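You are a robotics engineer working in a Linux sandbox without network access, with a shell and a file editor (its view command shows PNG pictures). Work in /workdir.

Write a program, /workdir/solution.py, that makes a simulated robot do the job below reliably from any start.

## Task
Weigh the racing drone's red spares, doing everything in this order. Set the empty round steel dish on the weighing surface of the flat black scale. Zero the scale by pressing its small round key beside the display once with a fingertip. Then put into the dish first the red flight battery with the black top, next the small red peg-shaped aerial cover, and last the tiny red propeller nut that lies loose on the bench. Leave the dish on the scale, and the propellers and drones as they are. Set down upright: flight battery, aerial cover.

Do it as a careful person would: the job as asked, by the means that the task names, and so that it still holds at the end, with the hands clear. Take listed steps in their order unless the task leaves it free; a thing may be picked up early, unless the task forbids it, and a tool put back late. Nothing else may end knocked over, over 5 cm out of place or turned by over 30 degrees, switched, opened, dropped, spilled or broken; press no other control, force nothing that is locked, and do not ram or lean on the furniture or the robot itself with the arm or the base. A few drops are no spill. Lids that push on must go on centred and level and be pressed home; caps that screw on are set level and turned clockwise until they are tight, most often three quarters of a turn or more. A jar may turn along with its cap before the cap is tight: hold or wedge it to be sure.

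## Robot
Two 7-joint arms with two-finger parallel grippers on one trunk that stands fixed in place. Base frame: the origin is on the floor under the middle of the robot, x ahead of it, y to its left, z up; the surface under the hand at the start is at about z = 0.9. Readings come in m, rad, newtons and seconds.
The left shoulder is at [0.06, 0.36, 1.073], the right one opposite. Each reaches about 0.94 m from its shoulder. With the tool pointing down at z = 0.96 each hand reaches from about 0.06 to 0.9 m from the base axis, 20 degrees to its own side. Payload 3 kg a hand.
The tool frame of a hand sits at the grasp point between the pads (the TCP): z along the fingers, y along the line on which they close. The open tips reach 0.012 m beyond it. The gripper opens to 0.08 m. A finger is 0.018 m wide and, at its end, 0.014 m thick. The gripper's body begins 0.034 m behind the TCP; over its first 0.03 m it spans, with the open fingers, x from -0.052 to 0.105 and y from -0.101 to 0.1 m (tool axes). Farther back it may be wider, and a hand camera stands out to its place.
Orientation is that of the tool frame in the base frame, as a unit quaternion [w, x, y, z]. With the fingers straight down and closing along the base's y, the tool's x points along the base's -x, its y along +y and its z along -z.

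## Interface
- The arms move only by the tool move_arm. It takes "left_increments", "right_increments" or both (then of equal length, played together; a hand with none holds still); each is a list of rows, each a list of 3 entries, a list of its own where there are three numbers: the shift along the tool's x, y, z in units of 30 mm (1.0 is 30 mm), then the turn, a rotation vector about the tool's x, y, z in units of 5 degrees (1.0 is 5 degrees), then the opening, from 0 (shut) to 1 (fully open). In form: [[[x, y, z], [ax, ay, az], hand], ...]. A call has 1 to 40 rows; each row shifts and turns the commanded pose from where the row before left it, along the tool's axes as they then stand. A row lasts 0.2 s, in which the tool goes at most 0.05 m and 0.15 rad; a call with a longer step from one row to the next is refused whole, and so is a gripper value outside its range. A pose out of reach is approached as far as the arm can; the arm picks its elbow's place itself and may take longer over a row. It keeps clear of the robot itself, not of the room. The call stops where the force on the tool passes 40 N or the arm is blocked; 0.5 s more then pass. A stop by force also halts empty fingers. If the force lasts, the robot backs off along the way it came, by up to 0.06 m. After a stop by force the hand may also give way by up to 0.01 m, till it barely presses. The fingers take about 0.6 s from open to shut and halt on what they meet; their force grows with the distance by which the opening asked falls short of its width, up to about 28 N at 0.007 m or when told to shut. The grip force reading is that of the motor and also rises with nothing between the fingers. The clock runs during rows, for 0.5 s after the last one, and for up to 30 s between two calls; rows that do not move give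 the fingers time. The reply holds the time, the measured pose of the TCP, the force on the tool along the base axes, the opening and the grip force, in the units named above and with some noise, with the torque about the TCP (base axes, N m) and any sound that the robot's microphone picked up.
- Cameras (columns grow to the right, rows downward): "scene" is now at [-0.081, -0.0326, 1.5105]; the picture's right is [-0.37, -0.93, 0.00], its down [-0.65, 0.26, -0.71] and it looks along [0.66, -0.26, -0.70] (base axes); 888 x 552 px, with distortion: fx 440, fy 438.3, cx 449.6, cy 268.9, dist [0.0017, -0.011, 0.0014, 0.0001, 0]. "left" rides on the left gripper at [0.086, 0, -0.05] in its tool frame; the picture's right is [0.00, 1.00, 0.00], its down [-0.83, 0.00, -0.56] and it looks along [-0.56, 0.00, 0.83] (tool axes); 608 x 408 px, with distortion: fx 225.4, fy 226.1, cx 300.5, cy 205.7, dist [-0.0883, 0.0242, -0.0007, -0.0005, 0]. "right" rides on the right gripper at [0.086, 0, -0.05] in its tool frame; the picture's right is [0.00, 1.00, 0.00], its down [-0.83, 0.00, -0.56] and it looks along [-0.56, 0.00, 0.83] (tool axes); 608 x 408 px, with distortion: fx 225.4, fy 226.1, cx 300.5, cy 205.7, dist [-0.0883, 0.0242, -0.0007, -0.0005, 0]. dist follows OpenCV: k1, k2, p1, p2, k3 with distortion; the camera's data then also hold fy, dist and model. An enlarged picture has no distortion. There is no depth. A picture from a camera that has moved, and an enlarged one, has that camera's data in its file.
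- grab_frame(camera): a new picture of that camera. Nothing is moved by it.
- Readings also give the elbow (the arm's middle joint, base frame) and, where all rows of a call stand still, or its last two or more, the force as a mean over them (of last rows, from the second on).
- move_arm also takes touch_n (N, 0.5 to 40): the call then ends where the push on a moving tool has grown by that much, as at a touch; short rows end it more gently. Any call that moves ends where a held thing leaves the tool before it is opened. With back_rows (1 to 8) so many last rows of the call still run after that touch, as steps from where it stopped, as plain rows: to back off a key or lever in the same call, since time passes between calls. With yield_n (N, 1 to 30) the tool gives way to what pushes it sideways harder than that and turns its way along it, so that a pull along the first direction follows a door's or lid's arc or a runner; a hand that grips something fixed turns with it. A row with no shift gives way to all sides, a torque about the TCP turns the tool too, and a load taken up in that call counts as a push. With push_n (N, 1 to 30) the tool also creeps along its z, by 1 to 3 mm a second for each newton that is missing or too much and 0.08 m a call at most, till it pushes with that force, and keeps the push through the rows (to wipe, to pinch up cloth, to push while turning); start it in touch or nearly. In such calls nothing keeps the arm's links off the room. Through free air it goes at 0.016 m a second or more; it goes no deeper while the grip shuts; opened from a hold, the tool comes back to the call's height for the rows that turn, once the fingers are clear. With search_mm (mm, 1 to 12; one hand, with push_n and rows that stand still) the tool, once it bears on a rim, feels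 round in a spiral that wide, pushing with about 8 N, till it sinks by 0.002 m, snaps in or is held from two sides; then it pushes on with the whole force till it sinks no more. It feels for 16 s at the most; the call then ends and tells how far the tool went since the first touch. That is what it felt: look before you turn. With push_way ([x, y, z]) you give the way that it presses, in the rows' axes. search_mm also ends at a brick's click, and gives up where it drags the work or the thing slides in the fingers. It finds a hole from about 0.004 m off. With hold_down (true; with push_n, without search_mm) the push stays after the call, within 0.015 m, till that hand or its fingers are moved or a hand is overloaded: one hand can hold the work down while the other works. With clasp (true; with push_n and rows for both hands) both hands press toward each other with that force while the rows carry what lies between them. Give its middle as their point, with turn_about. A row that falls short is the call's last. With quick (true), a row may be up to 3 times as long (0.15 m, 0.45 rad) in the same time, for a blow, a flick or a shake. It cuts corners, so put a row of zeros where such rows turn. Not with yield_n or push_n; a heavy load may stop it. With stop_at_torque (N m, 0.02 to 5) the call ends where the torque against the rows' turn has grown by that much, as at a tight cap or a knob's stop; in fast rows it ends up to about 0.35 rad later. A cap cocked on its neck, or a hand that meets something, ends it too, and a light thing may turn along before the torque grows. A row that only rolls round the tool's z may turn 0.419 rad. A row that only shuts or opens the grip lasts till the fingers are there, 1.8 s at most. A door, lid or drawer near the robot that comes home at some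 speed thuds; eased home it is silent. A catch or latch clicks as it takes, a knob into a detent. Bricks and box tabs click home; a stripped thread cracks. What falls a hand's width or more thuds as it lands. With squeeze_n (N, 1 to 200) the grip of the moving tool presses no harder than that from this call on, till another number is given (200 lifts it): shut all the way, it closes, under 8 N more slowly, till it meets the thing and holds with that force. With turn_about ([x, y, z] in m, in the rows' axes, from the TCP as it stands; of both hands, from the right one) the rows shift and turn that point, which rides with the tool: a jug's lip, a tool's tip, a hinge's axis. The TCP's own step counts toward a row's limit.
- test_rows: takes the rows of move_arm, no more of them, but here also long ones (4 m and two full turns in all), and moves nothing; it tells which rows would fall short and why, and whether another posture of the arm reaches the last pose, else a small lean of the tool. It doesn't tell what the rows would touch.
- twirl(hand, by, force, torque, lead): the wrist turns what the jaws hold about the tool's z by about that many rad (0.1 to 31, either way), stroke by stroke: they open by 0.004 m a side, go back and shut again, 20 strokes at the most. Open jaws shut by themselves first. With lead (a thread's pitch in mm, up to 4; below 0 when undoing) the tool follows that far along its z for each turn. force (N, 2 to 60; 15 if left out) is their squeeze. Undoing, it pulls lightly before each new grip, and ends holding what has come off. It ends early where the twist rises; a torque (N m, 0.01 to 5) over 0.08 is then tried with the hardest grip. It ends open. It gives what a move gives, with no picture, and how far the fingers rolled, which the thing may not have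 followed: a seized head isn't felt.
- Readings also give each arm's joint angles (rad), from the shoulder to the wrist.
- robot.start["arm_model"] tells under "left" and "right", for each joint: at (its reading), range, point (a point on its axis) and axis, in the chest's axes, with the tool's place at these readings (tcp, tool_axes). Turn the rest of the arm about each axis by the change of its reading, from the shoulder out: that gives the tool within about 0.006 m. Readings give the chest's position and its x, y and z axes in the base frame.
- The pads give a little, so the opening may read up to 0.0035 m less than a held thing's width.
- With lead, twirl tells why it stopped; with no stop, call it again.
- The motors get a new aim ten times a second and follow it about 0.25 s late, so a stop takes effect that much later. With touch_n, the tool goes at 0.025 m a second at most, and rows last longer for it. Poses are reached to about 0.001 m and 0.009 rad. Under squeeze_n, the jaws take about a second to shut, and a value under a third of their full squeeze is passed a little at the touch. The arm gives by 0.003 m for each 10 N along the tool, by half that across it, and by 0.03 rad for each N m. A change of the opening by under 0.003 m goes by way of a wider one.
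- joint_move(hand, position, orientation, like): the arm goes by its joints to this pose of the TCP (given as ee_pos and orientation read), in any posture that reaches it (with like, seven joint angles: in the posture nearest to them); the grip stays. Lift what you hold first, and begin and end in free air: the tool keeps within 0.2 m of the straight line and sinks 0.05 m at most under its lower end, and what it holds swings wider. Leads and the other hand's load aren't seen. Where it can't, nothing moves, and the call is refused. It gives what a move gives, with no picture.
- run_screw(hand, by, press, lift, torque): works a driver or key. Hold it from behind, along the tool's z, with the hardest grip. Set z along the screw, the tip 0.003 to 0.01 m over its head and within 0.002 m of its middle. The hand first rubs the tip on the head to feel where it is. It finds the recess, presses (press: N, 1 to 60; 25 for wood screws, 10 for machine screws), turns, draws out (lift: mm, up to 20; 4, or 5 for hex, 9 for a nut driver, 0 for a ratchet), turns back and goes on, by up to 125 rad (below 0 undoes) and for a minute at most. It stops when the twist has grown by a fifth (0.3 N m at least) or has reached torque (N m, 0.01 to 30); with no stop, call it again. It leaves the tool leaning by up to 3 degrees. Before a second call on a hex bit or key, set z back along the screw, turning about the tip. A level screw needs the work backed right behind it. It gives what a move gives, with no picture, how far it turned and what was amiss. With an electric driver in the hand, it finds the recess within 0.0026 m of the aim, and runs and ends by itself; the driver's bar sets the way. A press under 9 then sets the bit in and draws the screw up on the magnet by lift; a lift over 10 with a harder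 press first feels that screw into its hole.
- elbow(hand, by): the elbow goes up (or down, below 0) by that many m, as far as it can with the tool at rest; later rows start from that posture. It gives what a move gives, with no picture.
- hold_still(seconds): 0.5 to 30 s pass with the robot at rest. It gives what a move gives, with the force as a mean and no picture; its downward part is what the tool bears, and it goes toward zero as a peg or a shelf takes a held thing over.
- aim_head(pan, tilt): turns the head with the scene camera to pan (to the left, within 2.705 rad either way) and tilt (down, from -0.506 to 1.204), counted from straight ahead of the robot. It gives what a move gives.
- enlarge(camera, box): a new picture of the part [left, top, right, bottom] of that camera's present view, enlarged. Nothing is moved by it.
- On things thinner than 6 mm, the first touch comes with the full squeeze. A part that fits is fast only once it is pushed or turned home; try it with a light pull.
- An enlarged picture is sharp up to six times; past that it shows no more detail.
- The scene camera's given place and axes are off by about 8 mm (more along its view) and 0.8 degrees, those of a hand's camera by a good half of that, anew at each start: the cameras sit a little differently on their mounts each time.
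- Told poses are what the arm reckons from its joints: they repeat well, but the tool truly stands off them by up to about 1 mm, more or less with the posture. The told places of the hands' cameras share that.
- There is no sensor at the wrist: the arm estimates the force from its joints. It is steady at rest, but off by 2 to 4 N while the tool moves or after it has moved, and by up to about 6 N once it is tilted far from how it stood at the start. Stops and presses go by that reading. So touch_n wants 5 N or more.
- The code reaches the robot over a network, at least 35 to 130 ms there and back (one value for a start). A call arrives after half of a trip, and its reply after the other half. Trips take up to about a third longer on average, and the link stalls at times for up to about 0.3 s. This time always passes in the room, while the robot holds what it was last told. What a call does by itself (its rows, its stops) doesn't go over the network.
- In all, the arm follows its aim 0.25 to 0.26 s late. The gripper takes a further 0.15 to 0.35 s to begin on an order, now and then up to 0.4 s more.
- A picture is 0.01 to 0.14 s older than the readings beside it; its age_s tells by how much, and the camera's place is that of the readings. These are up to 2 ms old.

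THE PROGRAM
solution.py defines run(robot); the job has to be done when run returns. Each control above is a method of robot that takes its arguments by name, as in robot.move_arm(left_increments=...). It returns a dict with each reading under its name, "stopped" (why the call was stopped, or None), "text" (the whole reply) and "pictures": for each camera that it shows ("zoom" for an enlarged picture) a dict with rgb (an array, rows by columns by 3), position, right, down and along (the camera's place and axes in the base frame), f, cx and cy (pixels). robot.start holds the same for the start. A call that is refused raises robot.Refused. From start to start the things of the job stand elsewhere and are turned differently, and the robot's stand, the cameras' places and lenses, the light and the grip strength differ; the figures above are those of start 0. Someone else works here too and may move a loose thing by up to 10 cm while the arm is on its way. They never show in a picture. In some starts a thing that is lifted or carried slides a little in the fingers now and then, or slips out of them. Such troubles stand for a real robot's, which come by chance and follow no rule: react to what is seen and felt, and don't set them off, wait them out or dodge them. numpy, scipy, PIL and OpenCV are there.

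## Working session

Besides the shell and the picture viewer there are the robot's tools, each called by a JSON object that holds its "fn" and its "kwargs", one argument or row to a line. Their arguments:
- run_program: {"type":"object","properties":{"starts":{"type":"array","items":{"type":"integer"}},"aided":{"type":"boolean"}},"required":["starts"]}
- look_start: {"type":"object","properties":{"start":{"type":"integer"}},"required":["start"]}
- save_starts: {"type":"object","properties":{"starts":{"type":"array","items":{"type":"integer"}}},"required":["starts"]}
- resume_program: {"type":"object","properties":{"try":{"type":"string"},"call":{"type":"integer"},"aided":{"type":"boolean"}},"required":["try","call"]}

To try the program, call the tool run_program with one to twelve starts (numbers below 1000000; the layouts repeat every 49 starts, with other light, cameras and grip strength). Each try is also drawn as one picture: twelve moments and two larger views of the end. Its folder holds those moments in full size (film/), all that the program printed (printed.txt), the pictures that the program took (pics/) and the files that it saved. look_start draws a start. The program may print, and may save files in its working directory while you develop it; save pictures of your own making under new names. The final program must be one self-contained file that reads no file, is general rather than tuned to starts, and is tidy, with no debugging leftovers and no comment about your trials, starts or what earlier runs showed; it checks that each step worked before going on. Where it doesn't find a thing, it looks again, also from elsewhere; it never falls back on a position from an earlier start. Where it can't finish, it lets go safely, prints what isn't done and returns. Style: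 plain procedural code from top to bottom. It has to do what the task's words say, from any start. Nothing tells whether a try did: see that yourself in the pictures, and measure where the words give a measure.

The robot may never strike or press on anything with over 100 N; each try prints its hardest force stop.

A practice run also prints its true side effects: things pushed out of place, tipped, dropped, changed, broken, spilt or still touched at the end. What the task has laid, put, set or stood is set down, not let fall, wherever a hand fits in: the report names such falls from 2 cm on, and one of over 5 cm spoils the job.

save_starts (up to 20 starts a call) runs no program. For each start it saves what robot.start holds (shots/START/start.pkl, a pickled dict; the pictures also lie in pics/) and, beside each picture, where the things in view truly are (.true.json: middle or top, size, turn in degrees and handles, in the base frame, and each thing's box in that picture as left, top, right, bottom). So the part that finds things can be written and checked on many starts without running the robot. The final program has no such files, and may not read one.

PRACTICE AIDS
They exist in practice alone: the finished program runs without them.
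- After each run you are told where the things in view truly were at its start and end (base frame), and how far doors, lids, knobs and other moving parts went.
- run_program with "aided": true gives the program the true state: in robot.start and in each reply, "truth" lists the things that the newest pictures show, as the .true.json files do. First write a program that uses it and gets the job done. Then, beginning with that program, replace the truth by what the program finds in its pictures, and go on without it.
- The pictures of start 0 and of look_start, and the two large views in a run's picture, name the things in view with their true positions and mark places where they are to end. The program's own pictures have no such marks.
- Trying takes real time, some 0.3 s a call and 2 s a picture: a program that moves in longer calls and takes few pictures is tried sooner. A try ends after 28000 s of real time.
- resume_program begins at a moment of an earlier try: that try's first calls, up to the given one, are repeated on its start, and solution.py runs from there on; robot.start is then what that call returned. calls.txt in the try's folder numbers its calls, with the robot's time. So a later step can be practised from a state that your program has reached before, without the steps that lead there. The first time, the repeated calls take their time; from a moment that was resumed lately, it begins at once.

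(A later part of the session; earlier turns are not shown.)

```bash
cd /workdir && cat src/c_plan.py src/d_move.py
```

```text
# ---------------------------------------------------------------- the shape of the arms

def beads(start, end, radius, count):
    return [(*point, radius) for point in np.linspace(start, end, count)]


# The right arm's links (length, offset, twist) and joint ranges; the left arm is its mirror image.
LINKS = [(0, 0, 0), (0, 0, -90), (0, 0.316, 90), (0.0825, 0, 90), (-0.0825, 0.384, -90), (0, 0, 90), (0.088, 0, 90)]
RANGES = np.array([[-2.8, -1.67, -2.8, 0.15, -2.8, -0.52, -3.5], [2.8, 1.67, 2.8, 2.9, 2.8, 3.0, 1.95]])

# Spheres (x, y, z, radius) that fill the links, by the number of the link's frame; 7 is the tool's.
BULK = {
    1: beads((0, -0.08, 0), (0, -0.19, 0), 0.062, 4),
    2: beads((0, 0, -0.1), (0, 0, -0.06), 0.06, 2) + beads((0.0825, 0.02, 0), (0.0825, 0.06, 0), 0.058, 2)
    + [(0.04, 0.03, -0.035, 0.06)],
    3: beads((0, 0, 0.02), (0, 0, 0.06), 0.058, 2) + beads((-0.0825, 0.06, 0), (-0.0825, 0.1, 0), 0.058, 2)
    + [(-0.04, 0.035, 0.03, 0.06)],
    4: beads((0, 0, -0.25), (0, 0, -0.2), 0.057, 3) + beads((0, 0.025, -0.16), (0, 0.06, -0.1), 0.048, 3)
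    + beads((0, 0.08, -0.07), (0, 0.08, 0), 0.048, 3) + [(0, 0.04, 0, 0.052)],
    5: [(0, 0, -0.005, 0.052), (0.045, 0, 0, 0.05)] + beads((0.088, 0.035, 0), (0.088, -0.02, 0), 0.047, 3),
    6: [(0, 0, 0.07, 0.047), (0.035, 0.035, 0.08, 0.028), (0.05, 0.05, 0.083, 0.022)],
    7: beads((0, -0.085, -0.052), (0, 0.085, -0.052), 0.021, 12) + beads((0, -0.08, -0.085), (0, 0.08, -0.085), 0.025, 8)
    + [(0.093, 0, -0.066, 0.022)] + beads((0.04, 0, -0.091), (0.07, 0, -0.079), 0.008, 3)
    + [(-0.047, y, z, 0.006) for y in (-0.012, 0.012) for z in (-0.053, -0.08)],
}
FINGER = np.array([(x, y, z) for z, thick in ((0.01, 0.012), (0, 0.013), (-0.012, 0.018), (-0.025, 0.024))
                   for x in (-0.007, 0.007) for y in (0.002, thick)])
HAND_CAMERA = np.array([0.086, 0.0, -0.05])


def shoulder(hand):
    return np.array([0.06, 0.36 * SIDE[hand], 1.073])


def frames(hand, joints):
    """Position and axes of each link, and last of the tool, at these joint angles."""
    mirror = np.diag([1.0, -SIDE[hand], 1.0])
    angles = np.degrees(joints) * [1, 1, 1, -1, 1, -1, 1] + [0, 0, 0, 0, 0, 180, 45]
    position, axes, chain = shoulder(hand), mirror, []
    for k, (length, offset, twist) in enumerate(LINKS):
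        position = position + length * axes[..., 0]
        axes = axes @ turn('XZ', twist, angles[..., k])
        position = position + offset * axes[..., 2]
        chain.append((position, axes))
    return chain + [(position + 0.207 * axes[..., 2], axes @ spin(135) @ mirror)]


def posture(hand, position, axes, swivel):
    """Joint angles for a stance (a tool pose, and the elbow's swing inward in degrees), and if it has any."""
    def angle(start, end, about):
        return np.arctan2(dot(np.cross(start, end), about), dot(start, end))

    mirror = np.array([1.0, -SIDE[hand], 1.0])
    along, closing = axes[..., 2] * mirror, axes[..., 1] * mirror * mirror[1]
    upper, lower = np.hypot(0.316, 0.0825), np.hypot(0.384, 0.0825)
    flange = (position - shoulder(hand)) * mirror - 0.207 * along
    aside = unit(np.cross(flange, along))
    swivel = np.radians(swivel)[..., None]
    roll = 0 * swivel
    for k in range(14):     # bisect for where the wrist sits around the tool's axis
        knuckle = np.cos(roll) * np.cross(along, aside) + np.sin(roll) * aside
        wrist = flange - 0.088 * knuckle
        span, out = norm(wrist)[..., None], unit(wrist)
        inward = unit(np.cross(UP, out))
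        bulge = np.cos(swivel) * np.cross(out, inward) + np.sin(swivel) * inward
        rise, fall = (np.arccos(np.clip((a * a + span * span - b * b) / (2 * a * span), -1, 1)) + np.arcsin(0.0825 / a)
                      for a, b in ((upper, lower), (lower, upper)))
        forearm = np.cos(fall) * out - np.sin(fall) * bulge
        miss = dot(forearm, np.cross(knuckle, along))
        roll = roll + np.sign(miss) * 0.7 / 2 ** k
    arm = np.cos(rise) * out + np.sin(rise) * bulge
    elbow_axis, wrist_axis = np.cross(bulge, out), unit(np.cross(forearm, along))
    joints = np.concatenate([
        np.arctan2(arm[..., 1:2], arm[..., :1]), np.arccos(arm[..., 2:]),
        angle(unit(np.cross(UP, arm)), elbow_axis, arm), rise + fall,
        angle(elbow_axis, wrist_axis, forearm), angle(forearm, along, wrist_axis),
        (angle(wrist_axis, closing, along) + 3.927) % (2 * np.pi) - 3.927], -1)
    back = joints[..., :3] * [1, -1, 1] - np.pi * np.sign(joints[..., :3]) * [1, 0, 1]
    joints[..., :3] = np.where(abs(joints[..., 2:3]) > 2.4, back, joints[..., :3])
    return joints, ((abs(miss) < 1e-3) & (dot(forearm, knuckle) > 0.15) & (span < upper + lower - 0.0005)
                    & (joints > RANGES[0]) & (joints < RANGES[1])).all(-1)


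def stretched(joints):
    return joints[..., 3] < 1.25


def raised(hand, stance, height):
    """A stance that much higher: straight up, or about the shoulder where the arm is stretched."""
    position, axes, swivel = stance
    if not stretched(posture(hand, *stance)[0]):
        return position + UP * height, axes, swivel
    arm = position - shoulder(hand)
    lift = Rotation.from_rotvec(unit(np.cross(arm, UP)) * height / norm(arm[:2])).as_matrix()
    return shoulder(hand) + lift @ arm, lift @ axes, swivel


# ---------------------------------------------------------------- choosing grasps and places

def room(points, without=None):
    """Distance from points to the bench, the clutter and all things but one."""
    cells = np.moveaxis((points - CORNER) / CELL, -1, 0)
    free = np.minimum(ndimage.map_coordinates(state['room'], cells, order=1, mode='nearest'), points[..., 2] - BENCH)
    for name in things.keys() - {without}:
        near = abs(points - middle(name)).max(-1) < RADIUS[name] + 0.11
        free[near] = np.minimum(free[near], distance_to(name, points[near]) - 0.004 * (name == 'battery'))
    return free


def placed(position, axes, points):
    return position[..., None, :] + points @ np.swapaxes(axes, -1, -2)


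def ease(hand, joints, gap, without=None, floor=BENCH):
    """The arm's clearance in each posture as a share of a comfortable one; 0 is touching.

    The fingertips may come down to the height of floor.
    """
    chain, shares = frames(hand, joints), []
    for link, spheres in BULK.items():
        spheres = np.array(spheres)
        free = room(placed(*chain[link], spheres[:, :3]), without) - spheres[:, 3]
        shares.append(free.min(-1) / (0.014 if link == 7 else 0.025))
    fingers = FINGER + [0, gap / 2, 0]
    points = placed(*chain[7], np.r_[fingers, fingers * [1, -1, 1]])
    points[..., 2] = np.maximum(points[..., 2], floor + 0.007)
    shares.append((room(points, without).min(-1) - 0.001) / 0.006)
    state['shares'] = shares  #DEBUG
    return np.min(shares, 0).clip(max=1)


def upright(name):
    return things[name][1][2, 2] > 0.9


OPENING = {'dish': 0.03, 'battery': 0.062, 'cover': 0.038, 'nut': 0.026}
GRIPPED = {'dish': (0.0015, 0.012), 'battery': (0.029, 0.044), 'cover': (0.011, 0.028), 'nut': (0.003, 0.014)}


def grasp_stances(name, choices):
    """Stances for grasps given as (yaw, lean, bank, swivel, height of the grip, way short of the axis)."""
    position, axes = things[name]
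    yaw, lean, bank, swivel, height, short = choices.T
    points = position + height[:, None] * axes[:, 2]
    if name == 'battery' or not upright(name):
        column, step = (0, 90) if upright(name) else (2, 180)
        heading = np.degrees(np.arctan2(axes[1, column], axes[0, column]))
        yaw = heading + step * np.round((yaw - heading) / step)
    elif name == 'dish':
        side = np.where(bank > 0, 1, -1)
        points = points - 0.069 * side[:, None] * spin(yaw)[..., 1]
        bank = 17 * side
    tool = tool_axes(yaw, lean, bank)
    points = points + short[:, None] * spin(yaw)[..., 0]
    tips = abs(tool[:, 2]) @ [0.009, OPENING[name] / 2 + 0.012, 0.012]
    points[:, 2] = np.maximum(points[:, 2], ground(name, middle(name))[2] + tips + 0.001)
    return points, tool, swivel


def plan_grasps(hand, name):
    """The best ways for a hand to grasp a thing, no two alike: a list of (merit, stance)."""
    lean, bank, height, short = {
        'dish': ((-15, 25), 1, (0.03, 0.034), 0), 'battery': ((-20, 45), 0, (0.055, 0.066), 0),
        'cover': ((-20, 56), 10, (0.02, 0.025), 0.007), 'nut': ((-15, 20), 0, (0, 0.001), 0)}[name]
    if not upright(name):
        lean, bank, height, short = (-60, 60), 0, (0.66 * HEIGHT[name], 0.72 * HEIGHT[name]), 0
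    low, high = np.array([(-200, 200), lean, (-bank, bank), (-30, 100), height, (0, short)]).T
    plain = np.array([0, 0, 0, 0, height[0], 0])
    choices = rng.uniform(low, high, (12000, 6))
    choices[:600] = np.where(rng.random((600, 6)) < [0, 0.4, 0.9 * (name != 'dish'), 1, 0.5, 1], plain, choices[:600])
    for shrink in (0.06, 0.03, 0.015, 0):
        position, axes, swivel = grasp_stances(name, choices)
        joints, reached = posture(hand, position, axes, swivel)
        usable = np.flatnonzero(reached & (stretched(joints) | (swivel == 0)))[:2500]
        choices, position, axes, joints = choices[usable], position[usable], axes[usable], joints[usable]
        if not len(usable):
            return []
        eye = position + apply(axes, HAND_CAMERA) + UP * 0.05
        sight = room(np.linspace(eye, middle(name) + UP * 0.015, 14, axis=1), name).min(1)
        merit = (ease(hand, joints, OPENING[name], name, ground(name, middle(name))[2])
                 - abs(choices - plain) @ [0, 0.004 * upright(name), 0.01, 0.001, 12, 40]
                 - 0.2 * ramp(sight, 0.012, 0) - 0.1 * stretched(joints) - 0.3 * ramp(joints[:, 3], 0.72, 0.54)
                 - 0.1 * (name == 'battery') * abs(axes[..., 1] @ things[name][1][:, 1]))
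        order = np.argsort(-merit)
        kinds = np.c_[np.arctan2(axes[:, 1, 1], axes[:, 0, 1]) // 0.5, np.round(choices[:, 1] / 10)]
        best = order[np.sort(np.unique(kinds[order], axis=0, return_index=True)[1])][:50]
        grasps = [(merit[k], (position[k], axes[k], choices[k, 3])) for k in best]
        parents = np.repeat(choices[np.r_[order[:15], best[:15]]], 30, 0)
        noise = rng.normal(size=parents.shape) * (high - low) * shrink * (parents != plain)
        choices = np.r_[choices[best], np.clip(parents + noise, low, high)]
    return grasps


def held_as(name, stance):
    """A thing's pose in the frame of the tool."""
    position, axes = things[name]
    return (position - stance[0]) @ stance[1], stance[1].T @ axes


def plan_place(hand, name, held, goals):
    """The best of the goals (positions, axes, costs) for a thing held that way: merit and stance."""
    spots, turned, costs = goals
    axes = turned @ held[1].T
    position = spots - apply(axes, held[0])
    joints, reached = posture(hand, position, axes, np.zeros(len(axes)))
    usable = np.flatnonzero(reached & ~stretched(joints))
    if not len(usable):
        return -9, None
    merit = ease(hand, joints[usable], OPENING[name] - 0.004, name, spots[0, 2]) - costs[usable]
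    merit -= 0.02 * abs(joints[usable, 6] - RANGES[:, 6].mean())
    best = usable[merit.argmax()]
    return merit.max(), (position[best], axes[best], 0.0)


def plan_transfer(name, grasps, goals):
    """Of grasps (merit, hand, stance), the one that best allows one of the goals: merit, hand, stance."""
    best, best_rank = (-9, None, None), -99
    for merit, hand, stance in grasps[:40]:
        if 1.3 * merit + 0.3 < best_rank + 0.03:
            break
        place = plan_place(hand, name, held_as(name, stance), goals)[0]
        rank = min(merit, place) + 0.3 * (merit + place)
        if rank > best_rank:
            best, best_rank = (min(merit, place), hand, stance), rank
    return best


def standing(spots, costs, step):
    """Goals for a thing upright on each of the spots, turned every way."""
    yaws = np.arange(0, 360, step)
    return np.repeat(spots, len(yaws), 0), spin(np.tile(yaws, len(spots))), np.repeat(costs, len(yaws))


def on_scale(name):
    return standing(point_of('scale', PAN)[None], [0.0], 5)


def in_dish(name):
    """Goals on a ring in the dish, well apart from what is there already."""
    ring = {'battery': 0.029, 'cover': 0.036, 'nut': 0.035}[name]
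    spots = point_of('dish', UP * DISH_FLOOR[1]) + ring * spin(np.arange(0, 360, 20))[..., 0]
    costs = np.zeros(len(spots))
    for other in things.keys() - {'scale', 'dish', name}:
        costs += 3 * ramp(distance_to(other, spots + UP * 0.002) - RADIUS[name], 0.012, 0)
    if name == 'battery':
        costs += 0.4 * ramp(norm(spots - shoulder('right')) - norm(spots - shoulder('right')).min(), 0, 2 * ring)
    return standing(spots[costs < 1], costs[costs < 1], 15)


def on_bench(name):
    """Goals on the widest stretches of bare bench near the scale."""
    spots = bench_cells()[::3, ::3].reshape(-1, 3)
    width = ndimage.distance_transform_edt(state['bare'] & (state['heights'] == 0), CELL)[::3, ::3].ravel()
    for other in things.keys() - {name}:
        width = np.minimum(width, distance_to(other, spots + UP * 0.005) - 0.01)
    costs = (ramp(width, 0.07, 0.02) + 0.5 * norm(spots - middle(name))
             + 3 * (norm(spots - shoulder('right')) - 0.6).clip(0))
    chosen = []
    while len(chosen) < 6:
        apart = [norm(spots - spots[k]) > 0.05 for k in chosen]
        chosen.append(np.where(np.all(apart, 0), costs, 99).argmin())
    return standing(spots[chosen], costs[chosen] - costs.min(), 15)


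# ---------------------------------------------------------------- moving

def command(control, **arguments):
    """Call a control that gives readings, and keep them; gives why it stopped early, if it did."""
    state['readings'] = getattr(state['robot'], control)(**arguments)
    return state['readings']['stopped']


def reading(hand, what):
    return np.array(state['readings'][f'{hand}_{what}'])


def stance_of(hand):
    axes = Rotation.from_quat(np.roll(reading(hand, 'orientation'), -1)).as_matrix()
    return reading(hand, 'ee_pos'), axes, arms[hand]['swivel']


def send_rows(hand, rows, **options):
    """Play rows of (shift in m, turn in rad), both in the tool's axes."""
    rows = [[(shift / 0.03).tolist(), (np.degrees(twist) / 5).tolist(), arms[hand]['gap'] / 0.08]
            for shift, twist in rows]
    for first in range(0, len(rows), 40):
        stopped = command('move_arm', **{f'{hand}_increments': rows[first:first + 40]}, **options)
        if stopped:
            return stopped
    return None


def follow(hand, poses, step=0.025, **options):
    """Move the tool through poses in straight lines, by at most step a row."""
    rows, (position, axes, _) = [], stance_of(hand)
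    for target, target_axes in poses:
        twist = Rotation.from_matrix(axes.T @ target_axes).as_rotvec()
        count = int(max(norm(target - position) / step, norm(twist) / 0.12)) + 1
        for _ in range(count):
            rows.append(((target - position) @ axes / count, twist / count))
            axes = axes @ Rotation.from_rotvec(twist / count).as_matrix()
        position = target
    return send_rows(hand, rows, **options)


def set_gap(hand, gap, **options):
    arms[hand]['gap'] = gap
    send_rows(hand, [(np.zeros(3), np.zeros(3))] * 2, **options)


def swing(hand, postures):
    """Go through postures joint by joint, which keeps the elbow where it was planned."""
    for joints in postures:
        position, axes = frames(hand, joints)[-1]
        like = joints - arms[hand]['drift']
        try:
            stopped = command('joint_move', hand=hand, position=position.tolist(), like=like.tolist(),
                              orientation=np.roll(Rotation.from_matrix(axes).as_quat(), 1).tolist())
            arms[hand]['drift'] = np.clip(reading(hand, 'joint angles') - like, -0.2, 0.2)
        except state['robot'].Refused:
            stopped = follow(hand, [(position, axes)], 0.015)
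        if stopped:
            return stopped
    return None


def shift_to(hand, stance, step=0.02, **options):
    """A short move to a stance, with nothing in the way."""
    joints, reached = posture(hand, *stance)
    here = stance_of(hand)
    arms[hand]['swivel'] = stance[2]
    if reached and stretched(joints):
        start, known = posture(hand, *here)
        start = start if known else reading(hand, 'joint angles')
        return swing(hand, np.linspace(start, joints, int(norm(stance[0] - here[0]) / (2.5 * step)) + 2)[1:])
    return follow(hand, [stance[:2]], step, **options)


def route(hand, goal):
    """The lowest clear way to a stance: up, across by the joints, down. Gives its middle part."""
    start, load = stance_of(hand), arms[hand]['load']
    best = (-99, None)
    for level in np.arange(min(start[0][2], goal[0][2]), 1.36, 0.012):
        ends = [raised(hand, end, max(level - end[0][2], 0)) for end in (start, goal)]
        (first, _), (last, reached) = (posture(hand, *end) for end in ends)
        path = np.linspace(first, last, 30)
        share = ease(hand, path, float(reading(hand, 'finger_gap')), load and load[0]).min()
        if load:
            name, (position, axes) = load
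            hull = np.vstack([RADIUS[name] * spin(np.arange(0, 360, 20))[..., 0] + UP * z for z in (0, HEIGHT[name])])
            share = min(share, room(placed(*frames(hand, path)[-1], placed(position, axes, hull)), name).min() / 0.014)
        if reached and share - 1.5 * level > best[0]:
            best = (share - 1.5 * level, (ends, path))
    if best[1] is None:
        raise RuntimeError('the arm has no way to where it should go')
    return best[1]


def travel(hand, goal):
    """Take a hand, and what it holds, over everything in its way to a stance."""
    (above_start, above_goal), path = route(hand, goal)
    pace = 0.018 if arms[hand]['load'] else 0.035
    if not stretched(path).any():
        arms[hand]['swivel'] = 0.0
        across = list(zip(*frames(hand, path[4:-1:5])[-1])) if np.ptp(path, axis=0).max() > 0.3 else []
        return follow(hand, [above_start[:2], *across, above_goal[:2], goal[:2]], pace)
    stopped = (shift_to(hand, above_start)
               or swing(hand, np.linspace(path[0], path[-1], int(np.ptp(path, axis=0).max() / 0.3) + 2)[1:]))
    arms[hand]['swivel'] = goal[2]
    return stopped or shift_to(hand, goal)


def park(hand):
    if not arms[hand]['parked']:
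        travel(hand, (np.array([0.42, 0.45 * SIDE[hand], 1.33]), tool_axes(-50 * SIDE[hand]), 0.0))
        arms[hand]['parked'] = True


def engage(hand):
    """One hand works at a time; the other one waits high at its side."""
    park('left' if hand == 'right' else 'right')
    arms[hand]['parked'] = False


# ---------------------------------------------------------------- looking

def snap(camera, box=None):
    if camera in SIDE:
        command('hold_still', seconds=0.5)
    if box:
        picture = state['robot'].enlarge(camera=camera, box=box)['pictures']['zoom']
    else:
        picture = state['robot'].grab_frame(camera=camera)['pictures'][camera]
    view = make_view(camera, picture)
    if camera in SIDE:
        mask_fingers(view, *stance_of(camera)[:2], reading(camera, 'finger_gap'))
    if gains:
        classify(view)
    return view


def snap_head(point):
    """An enlarged picture from the head around a point."""
    size = np.array(state['head']['seen'].shape[::-1])
    corner = np.clip(project(state['head'], point) - size / 4.4, 0, size - size / 2.2 - 1)
    return snap('scene', np.r_[corner, corner + size / 2.2].astype(int).tolist())


# Where each hand stops to look on its flight over the bench.
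LOOKOUTS = {
    'left': [(x, y, 1.24) for x, y in ((0.33, 0.3), (0.37, 0.2), (0.47, 0.25), (0.5, 0.13),
                                       (0.6, 0.17), (0.66, 0.08), (0.75, 0.1))],
    'right': [(x, y, 1.19) for x, y in ((0.42, -0.28), (0.47, -0.2), (0.57, -0.24), (0.6, -0.13),
                                        (0.68, -0.14), (0.72, -0.05), (0.78, -0.1))],
}
FOUND = {'scale': 0.55, 'dish': 0.55, 'battery': 0.5, 'cover': 0.6, 'nut': 0.45}


def survey():
    """Fly both hands over the bench, calibrate the cameras, map the clutter and find the things."""
    command('aim_head', pan=-0.1, tilt=0.75)
    for hand in SIDE:
        position, axes, _ = stance_of(hand)
        follow(hand, [(position * [1, 1, 0] + UP * 1.28, axes),
                      (np.array([0.42, 0.45 * SIDE[hand], 1.33]), tool_axes(0))], 0.04)
        arms[hand]['gap'] = 0.004
    state['head'] = snap('scene')
    overviews, views = [state['head'], snap_head(np.array([0.55, -0.08, BENCH]))], []
    for hand, lookouts in LOOKOUTS.items():
        for k, lookout in enumerate(lookouts):
            axes = tool_axes((30 - 36 * k) * SIDE[hand], 15 if k % 2 else 30)
            for aside in (-0.02, 0.02):
                follow(hand, [(lookout + aside * axes[:, 1], axes)], 0.04)
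                views.append(snap(hand))
        follow(hand, [(np.array([0.42, 0.45 * SIDE[hand], 1.33]), tool_axes(-50 * SIDE[hand]))], 0.04)
    calibrate(overviews + views)
    for camera in mounts:
        gains[camera] = white_balance([view for view in overviews + views if view['camera'] == camera])
    for view in overviews + views:
        classify(view)
    map_heights(views)
    for name in HEIGHT:
        if not accept(name, locate(name, overviews + views[::2], np.array([0.62, 0.0, BENCH]), 0.45)):
            if not accept(name, locate(name, views[1::2], np.array([0.62, 0.0, BENCH]), 0.55), 0.8):
                raise RuntimeError(f'the {name} is nowhere to be seen')
    map_clutter()


def accept(name, fit, strictness=1.0):
    """Take a fit as the thing's pose if it is good enough."""
    good = fit[0] > FOUND[name] * strictness
    if good:
        things[name] = fit[1:]
    return good


def look_over(point, yaw, height=0.19):
    """A view down on a point from a free hand, with the tool turned as near to that yaw as it can be."""
    yaws, leans, backs, rises = lattice(range(-180, 180, 20), (15, 35), (0, 0.06, 0.12), (0, 0.05, 0.1, 0.16)).T
    axes, options = tool_axes(yaws, leans), []
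    for hand in SIDE:
        eye = point - backs[:, None] * unit((point - shoulder(hand)) * [1, 1, 0]) + UP * (height + rises[:, None])
        position = eye - apply(axes, HAND_CAMERA) - 0.05 * spin(yaws)[..., 0]
        joints, reached = posture(hand, position, axes, 0 * yaws)
        merit = (3 * ease(hand, joints, 0.04) + 0.5 * np.cos(np.radians(yaws - yaw)) - 4 * backs - 4 * rises
                 + 20 * (room(position) - 0.06).clip(max=0) - 0.5 * arms[hand]['parked']
                 - 0.5 * stretched(joints) - 9 * ~reached)
        options.append((merit.max(), hand, (position[merit.argmax()], axes[merit.argmax()], 0.0)))
    _, hand, stance = max(options, key=lambda option: option[0])
    engage(hand)
    travel(hand, stance)
    return snap(hand)


def search(name):
    """Find a thing that may have moved: first around where it was, then all over the bench."""
    last = ground(name, middle(name))
    around = [np.array([x, y, BENCH]) for x in (0.4, 0.6, 0.8) for y in (-0.25, -0.05, 0.15)]
    for point in [last] + sorted(around, key=lambda spot: norm(spot - last)):
        views = []
        for yaw in (170, 90, 10):
            views.append(look_over(point, yaw if point[1] < 0.15 else -yaw))
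        if accept(name, locate(name, views + [snap_head(point)], point, 0.18)):
            return
    raise RuntimeError(f'the {name} is nowhere to be seen')
```

```bash
cd /workdir && cat src/e_job.py src/z_dev.py
```

```text
# ---------------------------------------------------------------- picking and placing

def gripping(hand, name):
    least, most = GRIPPED[name]
    return least < reading(hand, 'finger_gap') < most


def all_grasps(name):
    grasps = [(merit - 0.1 * (hand == 'left'), hand, stance) for hand in SIDE for merit, stance in plan_grasps(hand, name)]
    return sorted(grasps, key=lambda grasp: -grasp[0])


def pick(hand, name, stance):
    """Come down on a thing, looking at it on the way, grip it and lift it. Tells if that worked."""
    engage(hand)
    arms[hand]['gap'] = OPENING[name]
    over = {'dish': 0.05, 'battery': 0.045, 'cover': 0.032, 'nut': 0.02}[name]
    for height in (over + 0.05, over):
        move = shift_to if height == over else travel
        if move(hand, raised(hand, stance, height)):
            return False
        before = middle(name)
        if not accept(name, refine(name, [snap(hand)], *things[name], 0.003), 0.9):
            return False
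        if norm(middle(name) - before) > 0.008:
            return False
        stance = (stance[0] + middle(name) - before, *stance[1:])
    if shift_to(hand, stance, 0.005, touch_n=9) and norm(stance_of(hand)[0] - stance[0]) > 0.003:
        shift_to(hand, raised(hand, stance, over))
        return False
    set_gap(hand, 0.0)
    if not gripping(hand, name):
        set_gap(hand, OPENING[name])
        shift_to(hand, raised(hand, stance, over))
        return False
    position, axes = held_as(name, stance_of(hand))
    if name != 'dish':
        position[1] -= (position + axes[:, 2] * -(position @ axes[:, 2]))[1]    # the fingers centre it
    arms[hand]['load'] = (name, (position, axes))
    shift_to(hand, raised(hand, stance, 0.02), 0.008)
    return still_held(hand)


def still_held(hand):
    """Note where the load is now, and tell if the fingers still have it."""
    name, (position, axes) = arms[hand]['load']
    tool, tool_turn, _ = stance_of(hand)
    things[name] = (tool + tool_turn @ position, tool_turn @ axes)
    if not gripping(hand, name):
        print(f'The {name} slipped from the fingers.')
        arms[hand]['load'] = None
    return arms[hand]['load'] is not None


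def let_go(hand):
    """Lower the load till it is borne, open the fingers and rise clear of it."""
    name = arms[hand]['load'][0]
    for _ in range(4):
        if not still_held(hand):
            return False
        position, axes, _ = stance_of(hand)
        drop = things[name][0][2] - ground(name, things[name][0])[2]
        touched = follow(hand, [(position - UP * (drop + 0.006), axes)], 0.002, touch_n=6)
        if touched and position[2] - stance_of(hand)[0][2] > drop - 0.016:
            break
    if not still_held(hand):
        return False
    set_gap(hand, float(reading(hand, 'finger_gap')) + 0.006)
    set_gap(hand, OPENING[name] - 0.004)
    arms[hand]['load'] = None
    position, axes = things[name]
    things[name] = (ground(name, position), spin(np.degrees(np.arctan2(axes[1, 0], axes[0, 0]))))
    shift_to(hand, raised(hand, stance_of(hand), 0.07), 0.01)
    return True


def put(hand, goals):
    """Carry the load to the best of the goals and set it down. Tells if it was held to the end."""
    name, held = arms[hand]['load']
    stance = plan_place(hand, name, held, goals(name))[1]
    if stance is not None:
        travel(hand, raised(hand, stance, 0.025))
    return let_go(hand)


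def in_place(name):
    """Whether a thing, as last seen, is where the job wants it."""
    if name == 'dish':
        return norm(things[name][0] - point_of('scale', PAN)) < 0.012
    return norm(things[name][0] - point_of('dish', UP * DISH_FLOOR[1])) < 0.047 and upright(name)


def transfer(name, goals):
    """One attempt at moving a thing to a goal, or to a better place for a new grasp; then look at it."""
    grasps = all_grasps(name)
    if not grasps:
        raise RuntimeError(f'the {name} is out of reach')
    merit, hand, stance = plan_transfer(name, grasps, goals(name))
    if merit < min(grasps[0][0] - 0.15, 0.6) or not upright(name):
        goals = on_bench
        merit, hand, stance = plan_transfer(name, grasps, goals(name))
    if hand is None:
        raise RuntimeError(f'there is no way to grasp the {name}')
    done = pick(hand, name, stance) and put(hand, goals)
    if not (done and accept(name, locate(name, [snap(hand)], things[name][0], 0.025))):
        search(name)
    return done


def bring(name):
    for _ in range(8):
        transfer(name, on_scale if name == 'dish' else in_dish)
        if in_place(name):
            return
    raise RuntimeError(f'the {name} does not get to its place')


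# ---------------------------------------------------------------- the job

def plan_press():
    """The hand and stance in which the shut fingertips rest on the zero key with the most room."""
    yaws = np.arange(-180.0, 180, 5)
    axes, options = tool_axes(yaws), []
    position = point_of('scale', KEY) + UP * 0.012
    for hand in SIDE:
        joints, reached = posture(hand, position, axes, 0 * yaws)
        merit = (ease(hand, joints, 0.0, 'scale') - 9 * ~reached - 0.1 * (hand == 'left')
                 - 0.02 * abs(joints[:, 6] - RANGES[:, 6].mean()))
        options.append((merit.max(), hand, (position, axes[merit.argmax()], 0.0)))
    return max(options, key=lambda option: option[0])[1:]


def zero_scale():
    hand, stance = plan_press()
    engage(hand)
    arms[hand]['gap'] = 0.0
    travel(hand, raised(hand, stance, 0.07))
    snap(hand)
    shift_to(hand, raised(hand, stance, 0.012))
    follow(hand, [(stance[0] - UP * 0.006, stance[1])], 0.002, touch_n=6)
    print('click' in state['readings']['text'])
    shift_to(hand, raised(hand, stance, 0.07))
    snap(hand)


def run(robot):
    state.update(robot=robot, readings=robot.start,
                 outlines={name: outline(name, 0.35 * SIGHTS, 500) for name in HEIGHT})
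    mounts.update({camera: np.zeros(6) for camera in ('scene', 'left', 'right')})
    arms.update({hand: {'gap': 0.08, 'swivel': 0.0, 'drift': 0.0, 'load': None, 'parked': True} for hand in SIDE})
    survey()
    bring('dish')
    zero_scale()
    for name in ('battery', 'cover', 'nut'):
        bring(name)
    for hand in SIDE:
        park(hand)


# ---- development shim
import pickle, time, traceback
np.set_printoptions(precision=3, suppress=True, linewidth=220)
_LOG = open('log.txt', 'w')
_T = {}; _V = []
_N = {'scale': 'kitchen scale', 'dish': 'steel parts dish', 'battery': 'flight battery', 'cover': 'aerial cover', 'nut': 'propeller nut'}
def _log(*a):
    print('%5.0f' % state['readings']['time'], *a, file=_LOG, flush=True)
def _desc(h, st):
    if st is None: return 'None'
    y, b, l = Rotation.from_matrix(st[1] @ np.diag([-1., 1, -1])).as_euler('ZXY', degrees=True)
    return '%s %s y%.0f l%.0f b%.0f s%.0f' % (h[0], np.round(st[0], 4).tolist(), y, l, b, st[2])
def _true(n):
    t = _T.get(_N[n])
    return '' if not t else 'TRUE %s yaw %s tilt %s foot %s' % (t['centre'], t.get('yaw'), t.get('tilt'), t['foot_top_z'][0])
class _Robot:
    def __init__(s, r): s.r = r; s.start = r.start; s.Refused = r.Refused; s.n = 0
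    def __getattr__(s, k):
        def f(**a):
            s.n += 1
            try: r = getattr(s.r, k)(**a)
            except s.Refused as e:
                _log('   REFUSED', k, e); raise
            for t in r.get('truth') or []:
                if t['name'] == 'propeller nut' and (t['size'][2] > .0075 and t['size'][2] != .007): continue
                if t['name'] == 'propeller nut' and t.get('tilt') == 0 and t['yaw'] == -90 and t['centre'][2] > .92: continue
                _T[t['name']] = t
            if k in ('move_arm', 'joint_move') and gains:
                h = a.get('hand') or list(a)[0].split('_')[0]; state['readings'] = r; st = stance_of(h)
                q = reading(h, 'joint angles'); F = frames(h, q); u = unit(F[4][0] - F[0][0]); e = F[3][0] - F[0][0]; l = unit(np.cross(UP, u))
                _log('   #%d' % s.n, k[0], _desc(h, st), 'sw%.0f' % (-SIDE[h] * np.degrees(np.arctan2(e @ l, e @ np.cross(u, l)))), 'q4 %.2f' % q[3], 'gap', r[h + '_finger_gap'], 'F', r[h + '_wrist_force'], r['stopped'] or '', *[l for l in r['text'].split('\n') if 'heard' in l])
            return r
        return f
def _wrap(name, before=None, after=None):
    g = globals()[name]
    def f(*a, **k):
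        if before: _log(name, before(*a, **k))
        r = g(*a, **k)
        if after: _log(name, '->', after(r, *a, **k))
        return r
    globals()[name] = f
def _fit(r, n, fit, *a):
    if fit[1] is None: return n + ' nothing'
    return '%s %s %.2f %s z%s yaw %.0f %s' % (n, r, fit[0], fit[1] + fit[2][:, 2] * HEIGHT[n] / 2, np.round(fit[2][:, 2], 1), np.degrees(np.arctan2(fit[2][1, 0], fit[2][0, 0])), _true(n))
def _keep(v, *a):
    _V.append(({k: (cv2.imencode('.png', x)[1] if k in ('rgb', 'seen') else x) for k, x in v.items() if k not in ('classes', 'colour')}, dict(_T), dict(things), {h: (stance_of(h), dict(arms[h])) for h in SIDE}))
    return 'view %d %s' % (len(_V) - 1, v['camera'])
def _shares(h, n, st):
    if st is None: return ''
    ease(h, posture(h, *st)[0][None], OPENING[n], n, ground(n, st[0])[2]); return np.round(np.ravel(state['shares']) * ([25] * 6 + [14, 6])).astype(int)
_wrap('accept', after=_fit); _wrap('snap', after=_keep)
_wrap('pick', lambda h, n, st: '%s %s %s' % (n, _desc(h, st), _shares(h, n, st)), lambda r, *a: r)
_wrap('put', lambda h, g: g.__name__, lambda r, *a: r); _wrap('search', lambda n: n); _wrap('let_go', lambda h: _shares(h, arms[h]['load'][0], raised(h, stance_of(h), -.025)))
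_wrap('plan_transfer', after=lambda r, n, g, *a: '%s %.2f of %.2f' % (n, r[0], g[0][0]))
_run = run
def run(robot):
    t = time.time()
    try: _run(_Robot(robot))
    except Exception: traceback.print_exc(); _log(traceback.format_exc())
    if 'dish' in things:
        c = project(state['head'], middle('dish') + UP * .02); state['robot'].enlarge(camera='scene', box=[int(c[0] - 89), int(c[1] - 55), int(c[0] + 89), int(c[1] + 55)])
    for n in _N: _log('END', n, _true(n))
    _log('real %.0f cpu %.0f' % (time.time() - t, time.process_time()))
    pickle.dump((_V, dict(mounts), dict(gains), {k: state.get(k) for k in ('heights', 'bare')}), open('views.pkl', 'wb'))
```

```bash
cd /workdir && grep -v '^ *[0-9]* *#' runs/013_start5/log.txt | grep -v 'snap ->' | cut -c1-200; echo; grep -v '^ *[0-9]* *#' runs/013_start17/log.txt | grep -v 'snap ->' | cut -c1-200
```

```text
   96 accept -> scale True 0.87 [0.352 0.059 0.909] z[0. 0. 1.] yaw 1 TRUE [0.35, 0.06, 0.909] yaw 90.0 tilt 0 foot 0.9
   96 accept -> dish True 0.74 [ 0.37  -0.22   0.921] z[0. 0. 1.] yaw 0 TRUE [0.37, -0.22, 0.921] yaw -90.0 tilt 0 foot 0.9
   96 accept -> battery True 0.68 [ 0.489 -0.232  0.937] z[0. 0. 1.] yaw 110 TRUE [0.492, -0.231, 0.939] yaw -68.0 tilt 0 foot 0.9
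   96 accept -> cover True 0.75 [0.827 0.023 0.914] z[0. 0. 1.] yaw 0 TRUE [0.827, 0.024, 0.914] yaw -90.0 tilt 0 foot 0.9
   96 accept -> nut True 0.67 [ 0.377 -0.076  0.903] z[0. 0. 1.] yaw 0 TRUE [0.377, -0.076, 0.903] yaw -90.0 tilt 0 foot 0.9
   96 plan_transfer -> dish 1.00 of 1.00
   96 pick dish r [0.3684, -0.1512, 0.93] y-178 l0 b17 s0 [119 219 221 146 138  93  31  12]
  133 accept -> dish True 0.72 [ 0.372 -0.22   0.921] z[0. 0. 1.] yaw 0 TRUE [0.37, -0.22, 0.921] yaw -90.0 tilt 0 foot 0.9
  135 accept -> dish True 0.67 [ 0.373 -0.221  0.921] z[0. 0. 1.] yaw 0 TRUE [0.37, -0.22, 0.921] yaw -90.0 tilt 0 foot 0.9
  142 pick -> True
  142 put on_scale
  148 let_go [121 224 215 143 113  95  46  11]
  156 put -> True
  158 accept -> dish True 0.56 [0.337 0.058 0.939] z[0. 0. 1.] yaw 0 TRUE [0.336, 0.061, 0.939] yaw 172.0 tilt 0 foot 0.918
  170 plan_transfer -> battery 0.73 of 0.73
  170 pick battery r [0.4891, -0.2324, 0.9635] y-70 l-17 b0 s0 [120 219 211 143 120  71  14  22]
  177 accept -> battery True 0.78 [ 0.49  -0.233  0.937] z[0. 0. 1.] yaw 112 TRUE [0.492, -0.231, 0.939] yaw -68.0 tilt 0 foot 0.9
  180 accept -> battery True 0.77 [ 0.49  -0.231  0.937] z[0. 0. 1.] yaw 112 TRUE [0.492, -0.231, 0.939] yaw -68.0 tilt 0 foot 0.9
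  186 pick -> True
  186 put in_dish
  193 let_go [118 219 221 201 199 137  56  27]
  202 put -> True
  203 accept -> battery True 0.56 [0.324 0.033 0.969] z[0. 0. 1.] yaw 90 TRUE [0.32, 0.033, 0.971] yaw 88.0 tilt 0 foot 0.932
  203 plan_transfer -> cover 0.79 of 0.79
  203 pick cover r [0.8271, 0.0232, 0.9232] y-175 l18 b0 s0 [ 88 101  95 102  88  83  19   6]
  217 accept -> cover True 0.58 [0.828 0.023 0.914] z[0. 0. 1.] yaw 0 TRUE [0.827, 0.024, 0.914] yaw -90.0 tilt 0 foot 0.9
  220 accept -> cover False 0.48 [0.828 0.022 0.914] z[0. 0. 1.] yaw 0 TRUE [0.827, 0.024, 0.914] yaw -90.0 tilt 0 foot 0.9
  220 pick -> False
  220 search cover
  242 accept -> cover True 0.86 [0.827 0.022 0.914] z[0. 0. 1.] yaw 0 TRUE [0.827, 0.024, 0.914] yaw -90.0 tilt 0 foot 0.9
  242 plan_transfer -> cover 0.68 of 0.68
  242 pick cover r [0.8273, 0.0218, 0.9241] y177 l23 b7 s8 [ 90 102  97  93  97  82  20   6]
  265 accept -> cover True 0.67 [0.829 0.022 0.914] z[0. 0. 1.] yaw 0 TRUE [0.827, 0.024, 0.914] yaw -90.0 tilt 0 foot 0.9
  268 accept -> cover False 0.51 [0.828 0.023 0.914] z[0. 0. 1.] yaw 0 TRUE [0.827, 0.024, 0.914] yaw -90.0 tilt 0 foot 0.9
  268 pick -> False
  268 search cover
  290 accept -> cover True 0.86 [0.827 0.022 0.914] z[0. 0. 1.] yaw 0 TRUE [0.827, 0.024, 0.914] yaw -90.0 tilt 0 foot 0.9
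  290 plan_transfer -> cover 0.68 of 0.68
  290 pick cover r [0.8261, 0.0218, 0.9244] y-179 l22 b2 s24 [ 94 113 115  96  94  83  18   6]
  315 accept -> cover True 0.66 [0.828 0.022 0.914] z[0. 0. 1.] yaw 0 TRUE [0.827, 0.024, 0.914] yaw -90.0 tilt 0 foot 0.9
  318 accept -> cover False 0.51 [0.828 0.022 0.914] z[0. 0. 1.] yaw 0 TRUE [0.827, 0.024, 0.914] yaw -90.0 tilt 0 foot 0.9
  318 pick -> False
  318 search cover
  340 accept -> cover True 0.86 [0.827 0.022 0.914] z[0. 0. 1.] yaw 0 TRUE [0.827, 0.024, 0.914] yaw -90.0 tilt 0 foot 0.9
  340 plan_transfer -> cover 0.69 of 0.69
  340 pick cover r [0.8272, 0.0218, 0.9236] y175 l25 b5 s13 [ 93 113 109  89  95  81  14   6]
  363 accept -> cover True 0.72 [0.828 0.023 0.914] z[0. 0. 1.] yaw 0 TRUE [0.827, 0.024, 0.914] yaw -90.0 tilt 0 foot 0.9
  367 accept -> cover True 0.54 [0.828 0.022 0.914] z[0. 0. 1.] yaw 0 TRUE [0.827, 0.024, 0.914] yaw -90.0 tilt 0 foot 0.9
  372 pick -> True
  372 put in_dish
  384 let_go [121 225 229 145  81  35  14   7]
  393 put -> True
  394 accept -> cover True 0.68 [0.31  0.079 0.947] z[0. 0. 1.] yaw 0 TRUE [0.308, 0.081, 0.946] yaw -149.0 tilt 0 foot 0.932
  394 plan_transfer -> nut 0.90 of 0.99
  394 pick nut r [0.3773, -0.0763, 0.9149] y-35 l15 b0 s0 [120 219 218 167  99  58  21   6]
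  402 accept -> nut True 0.84 [ 0.379 -0.077  0.903] z[0. 0. 1.] yaw 0 TRUE [0.491, -0.328, 0.993] yaw -114.0 tilt 0 foot 0.989
  405 accept -> nut True 0.81 [ 0.378 -0.077  0.903] z[0. 0. 1.] yaw 0 TRUE [0.491, -0.328, 0.993] yaw -114.0 tilt 0 foot 0.989
  410 pick -> True
  410 put in_dish
  414 let_go [121 223 219 151  93  49  13   6]
  423 put -> True
  424 accept -> nut True 0.81 [0.367 0.068 0.935] z[0. 0. 1.] yaw 0 TRUE [0.366, 0.069, 0.935] yaw -64.0 tilt 0 foot 0.932
  430 END scale TRUE [0.35, 0.06, 0.909] yaw 90.0 tilt 0 foot 0.9
  430 END dish TRUE [0.336, 0.061, 0.939] yaw 172.0 tilt 0 foot 0.918
  430 END battery TRUE [0.32, 0.033, 0.971] yaw 88.0 tilt 0 foot 0.932
  430 END cover TRUE [0.309, 0.081, 0.946] yaw -149.0 tilt 0 foot 0.932
  430 END nut TRUE [0.366, 0.069, 0.935] yaw -64.0 tilt 0 foot 0.932
  430 real 386 cpu 51

   99 accept -> scale True 0.89 [0.399 0.059 0.909] z[0. 0. 1.] yaw 0 TRUE [0.4, 0.06, 0.909] yaw 90.0 tilt 0 foot 0.9
   99 accept -> dish True 0.71 [ 0.386 -0.217  0.921] z[0. 0. 1.] yaw 0 TRUE [0.388, -0.217, 0.921] yaw 3.0 tilt 0 foot 0.9
   99 accept -> battery True 0.75 [ 0.562 -0.216  0.937] z[0. 0. 1.] yaw 147 TRUE [0.563, -0.218, 0.939] yaw 146.0 tilt 0 foot 0.9
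   99 accept -> cover True 0.71 [0.874 0.022 0.914] z[0. 0. 1.] yaw 0 TRUE [0.877, 0.023, 0.914] yaw -90.0 tilt 0 foot 0.9
   99 accept -> nut True 0.62 [ 0.425 -0.077  0.903] z[0. 0. 1.] yaw 0 TRUE [0.427, -0.076, 0.903] yaw -90.0 tilt 0 foot 0.9
   99 plan_transfer -> dish 1.00 of 1.00
   99 pick dish r [0.4116, -0.1531, 0.93] y159 l0 b17 s0 [145 228 212 151 141  96  32  12]
  134 accept -> dish True 0.69 [ 0.388 -0.218  0.921] z[0. 0. 1.] yaw 0 TRUE [0.388, -0.217, 0.921] yaw 3.0 tilt 0 foot 0.9
  137 accept -> dish True 0.67 [ 0.388 -0.219  0.921] z[0. 0. 1.] yaw 0 TRUE [0.388, -0.217, 0.921] yaw 3.0 tilt 0 foot 0.9
  143 pick -> True
  143 put on_scale
  145 let_go [143 227 222 211 205 169  83  87]
  145 put -> False
  145 search dish
  161 accept -> dish True 0.67 [ 0.394 -0.204  0.921] z[0. 0. 1.] yaw 0 TRUE [0.396, -0.202, 0.921] yaw 5.0 tilt 0 foot 0.9
  161 plan_transfer -> dish 1.00 of 1.00
  161 pick dish r [0.4541, -0.1698, 0.93] y-60 l-0 b-17 s0 [146 229 188 159 107  67  26  12]
  168 accept -> dish True 0.73 [ 0.395 -0.2    0.921] z[0. 0. 1.] yaw 0 TRUE [0.396, -0.202, 0.921] yaw 5.0 tilt 0 foot 0.9
  171 accept -> dish True 0.64 [ 0.395 -0.2    0.921] z[0. 0. 1.] yaw 0 TRUE [0.396, -0.202, 0.921] yaw 5.0 tilt 0 foot 0.9
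  177 pick -> True
  177 put on_scale
  186 let_go [144 227 231 165 162 114  48  13]
  195 put -> True
  196 accept -> dish True 0.63 [0.378 0.055 0.939] z[0. 0. 1.] yaw 0 TRUE [0.38, 0.06, 0.939] yaw -177.0 tilt 0 foot 0.918
  209 plan_transfer -> battery 0.66 of 0.66
  209 pick battery r [0.5621, -0.216, 0.966] y57 l-11 b0 s0 [146 229 165 145 109  63  13  25]
  215 accept -> battery True 0.73 [ 0.562 -0.216  0.937] z[0. 0. 1.] yaw 147 TRUE [0.563, -0.218, 0.939] yaw 146.0 tilt 0 foot 0.9
  218 accept -> battery True 0.69 [ 0.561 -0.218  0.937] z[0. 0. 1.] yaw 147 TRUE [0.563, -0.218, 0.939] yaw 146.0 tilt 0 foot 0.9
  224 pick -> True
  224 put in_dish
  231 let_go [144 227 230 226 201 145  66  31]
  240 put -> True
  242 accept -> battery True 0.62 [0.361 0.032 0.969] z[0. 0. 1.] yaw 2 TRUE [0.364, 0.031, 0.971] yaw 180.0 tilt 0 foot 0.932
  242 plan_transfer -> cover 0.49 of 0.49
  242 pick cover l [0.8738, 0.022, 0.9242] y125 l43 b5 s38 [52 37 34 32 92 64 16  6]
  268 accept -> cover True 0.82 [0.877 0.023 0.914] z[0. 0. 1.] yaw 0 TRUE [0.877, 0.023, 0.914] yaw -90.0 tilt 0 foot 0.9
  270 accept -> cover True 0.85 [0.877 0.022 0.914] z[0. 0. 1.] yaw 0 TRUE [0.877, 0.023, 0.914] yaw -90.0 tilt 0 foot 0.9
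  275 pick -> True
  275 put in_dish
  286 let_go [112 151 126 146  91  51   9   3]
  295 put -> True
  296 accept -> cover True 0.70 [0.415 0.044 0.947] z[0. 0. 1.] yaw 0 TRUE [0.417, 0.044, 0.946] yaw 139.0 tilt 0 foot 0.932
  296 plan_transfer -> nut 0.94 of 1.00
  296 pick nut r [0.4247, -0.0768, 0.915] y-26 l16 b0 s0 [146 230 198 168  98  58  16   6]
  309 accept -> nut True 0.81 [ 0.426 -0.076  0.903] z[0. 0. 1.] yaw 0 TRUE [0.427, -0.076, 0.903] yaw -90.0 tilt 0 foot 0.9
  311 accept -> nut True 0.82 [ 0.426 -0.076  0.903] z[0. 0. 1.] yaw 0 TRUE [0.427, -0.076, 0.903] yaw -90.0 tilt 0 foot 0.9
  316 pick -> True
  316 put in_dish
  324 let_go [146 237 223 147  78  28  14   6]
  333 put -> True
  334 accept -> nut True 0.80 [0.383 0.09  0.935] z[0. 0. 1.] yaw 0 TRUE [0.384, 0.092, 0.935] yaw 47.0 tilt 0 foot 0.932
  340 END scale TRUE [0.4, 0.06, 0.909] yaw 90.0 tilt 0 foot 0.9
  340 END dish TRUE [0.38, 0.06, 0.939] yaw -178.0 tilt 0 foot 0.918
  340 END battery TRUE [0.364, 0.032, 0.971] yaw 179.0 tilt 0 foot 0.932
  340 END cover TRUE [0.417, 0.044, 0.946] yaw 138.0 tilt 0 foot 0.932
  340 END nut TRUE [0.384, 0.092, 0.935] yaw 47.0 tilt 0 foot 0.932
  340 real 302 cpu 45
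```

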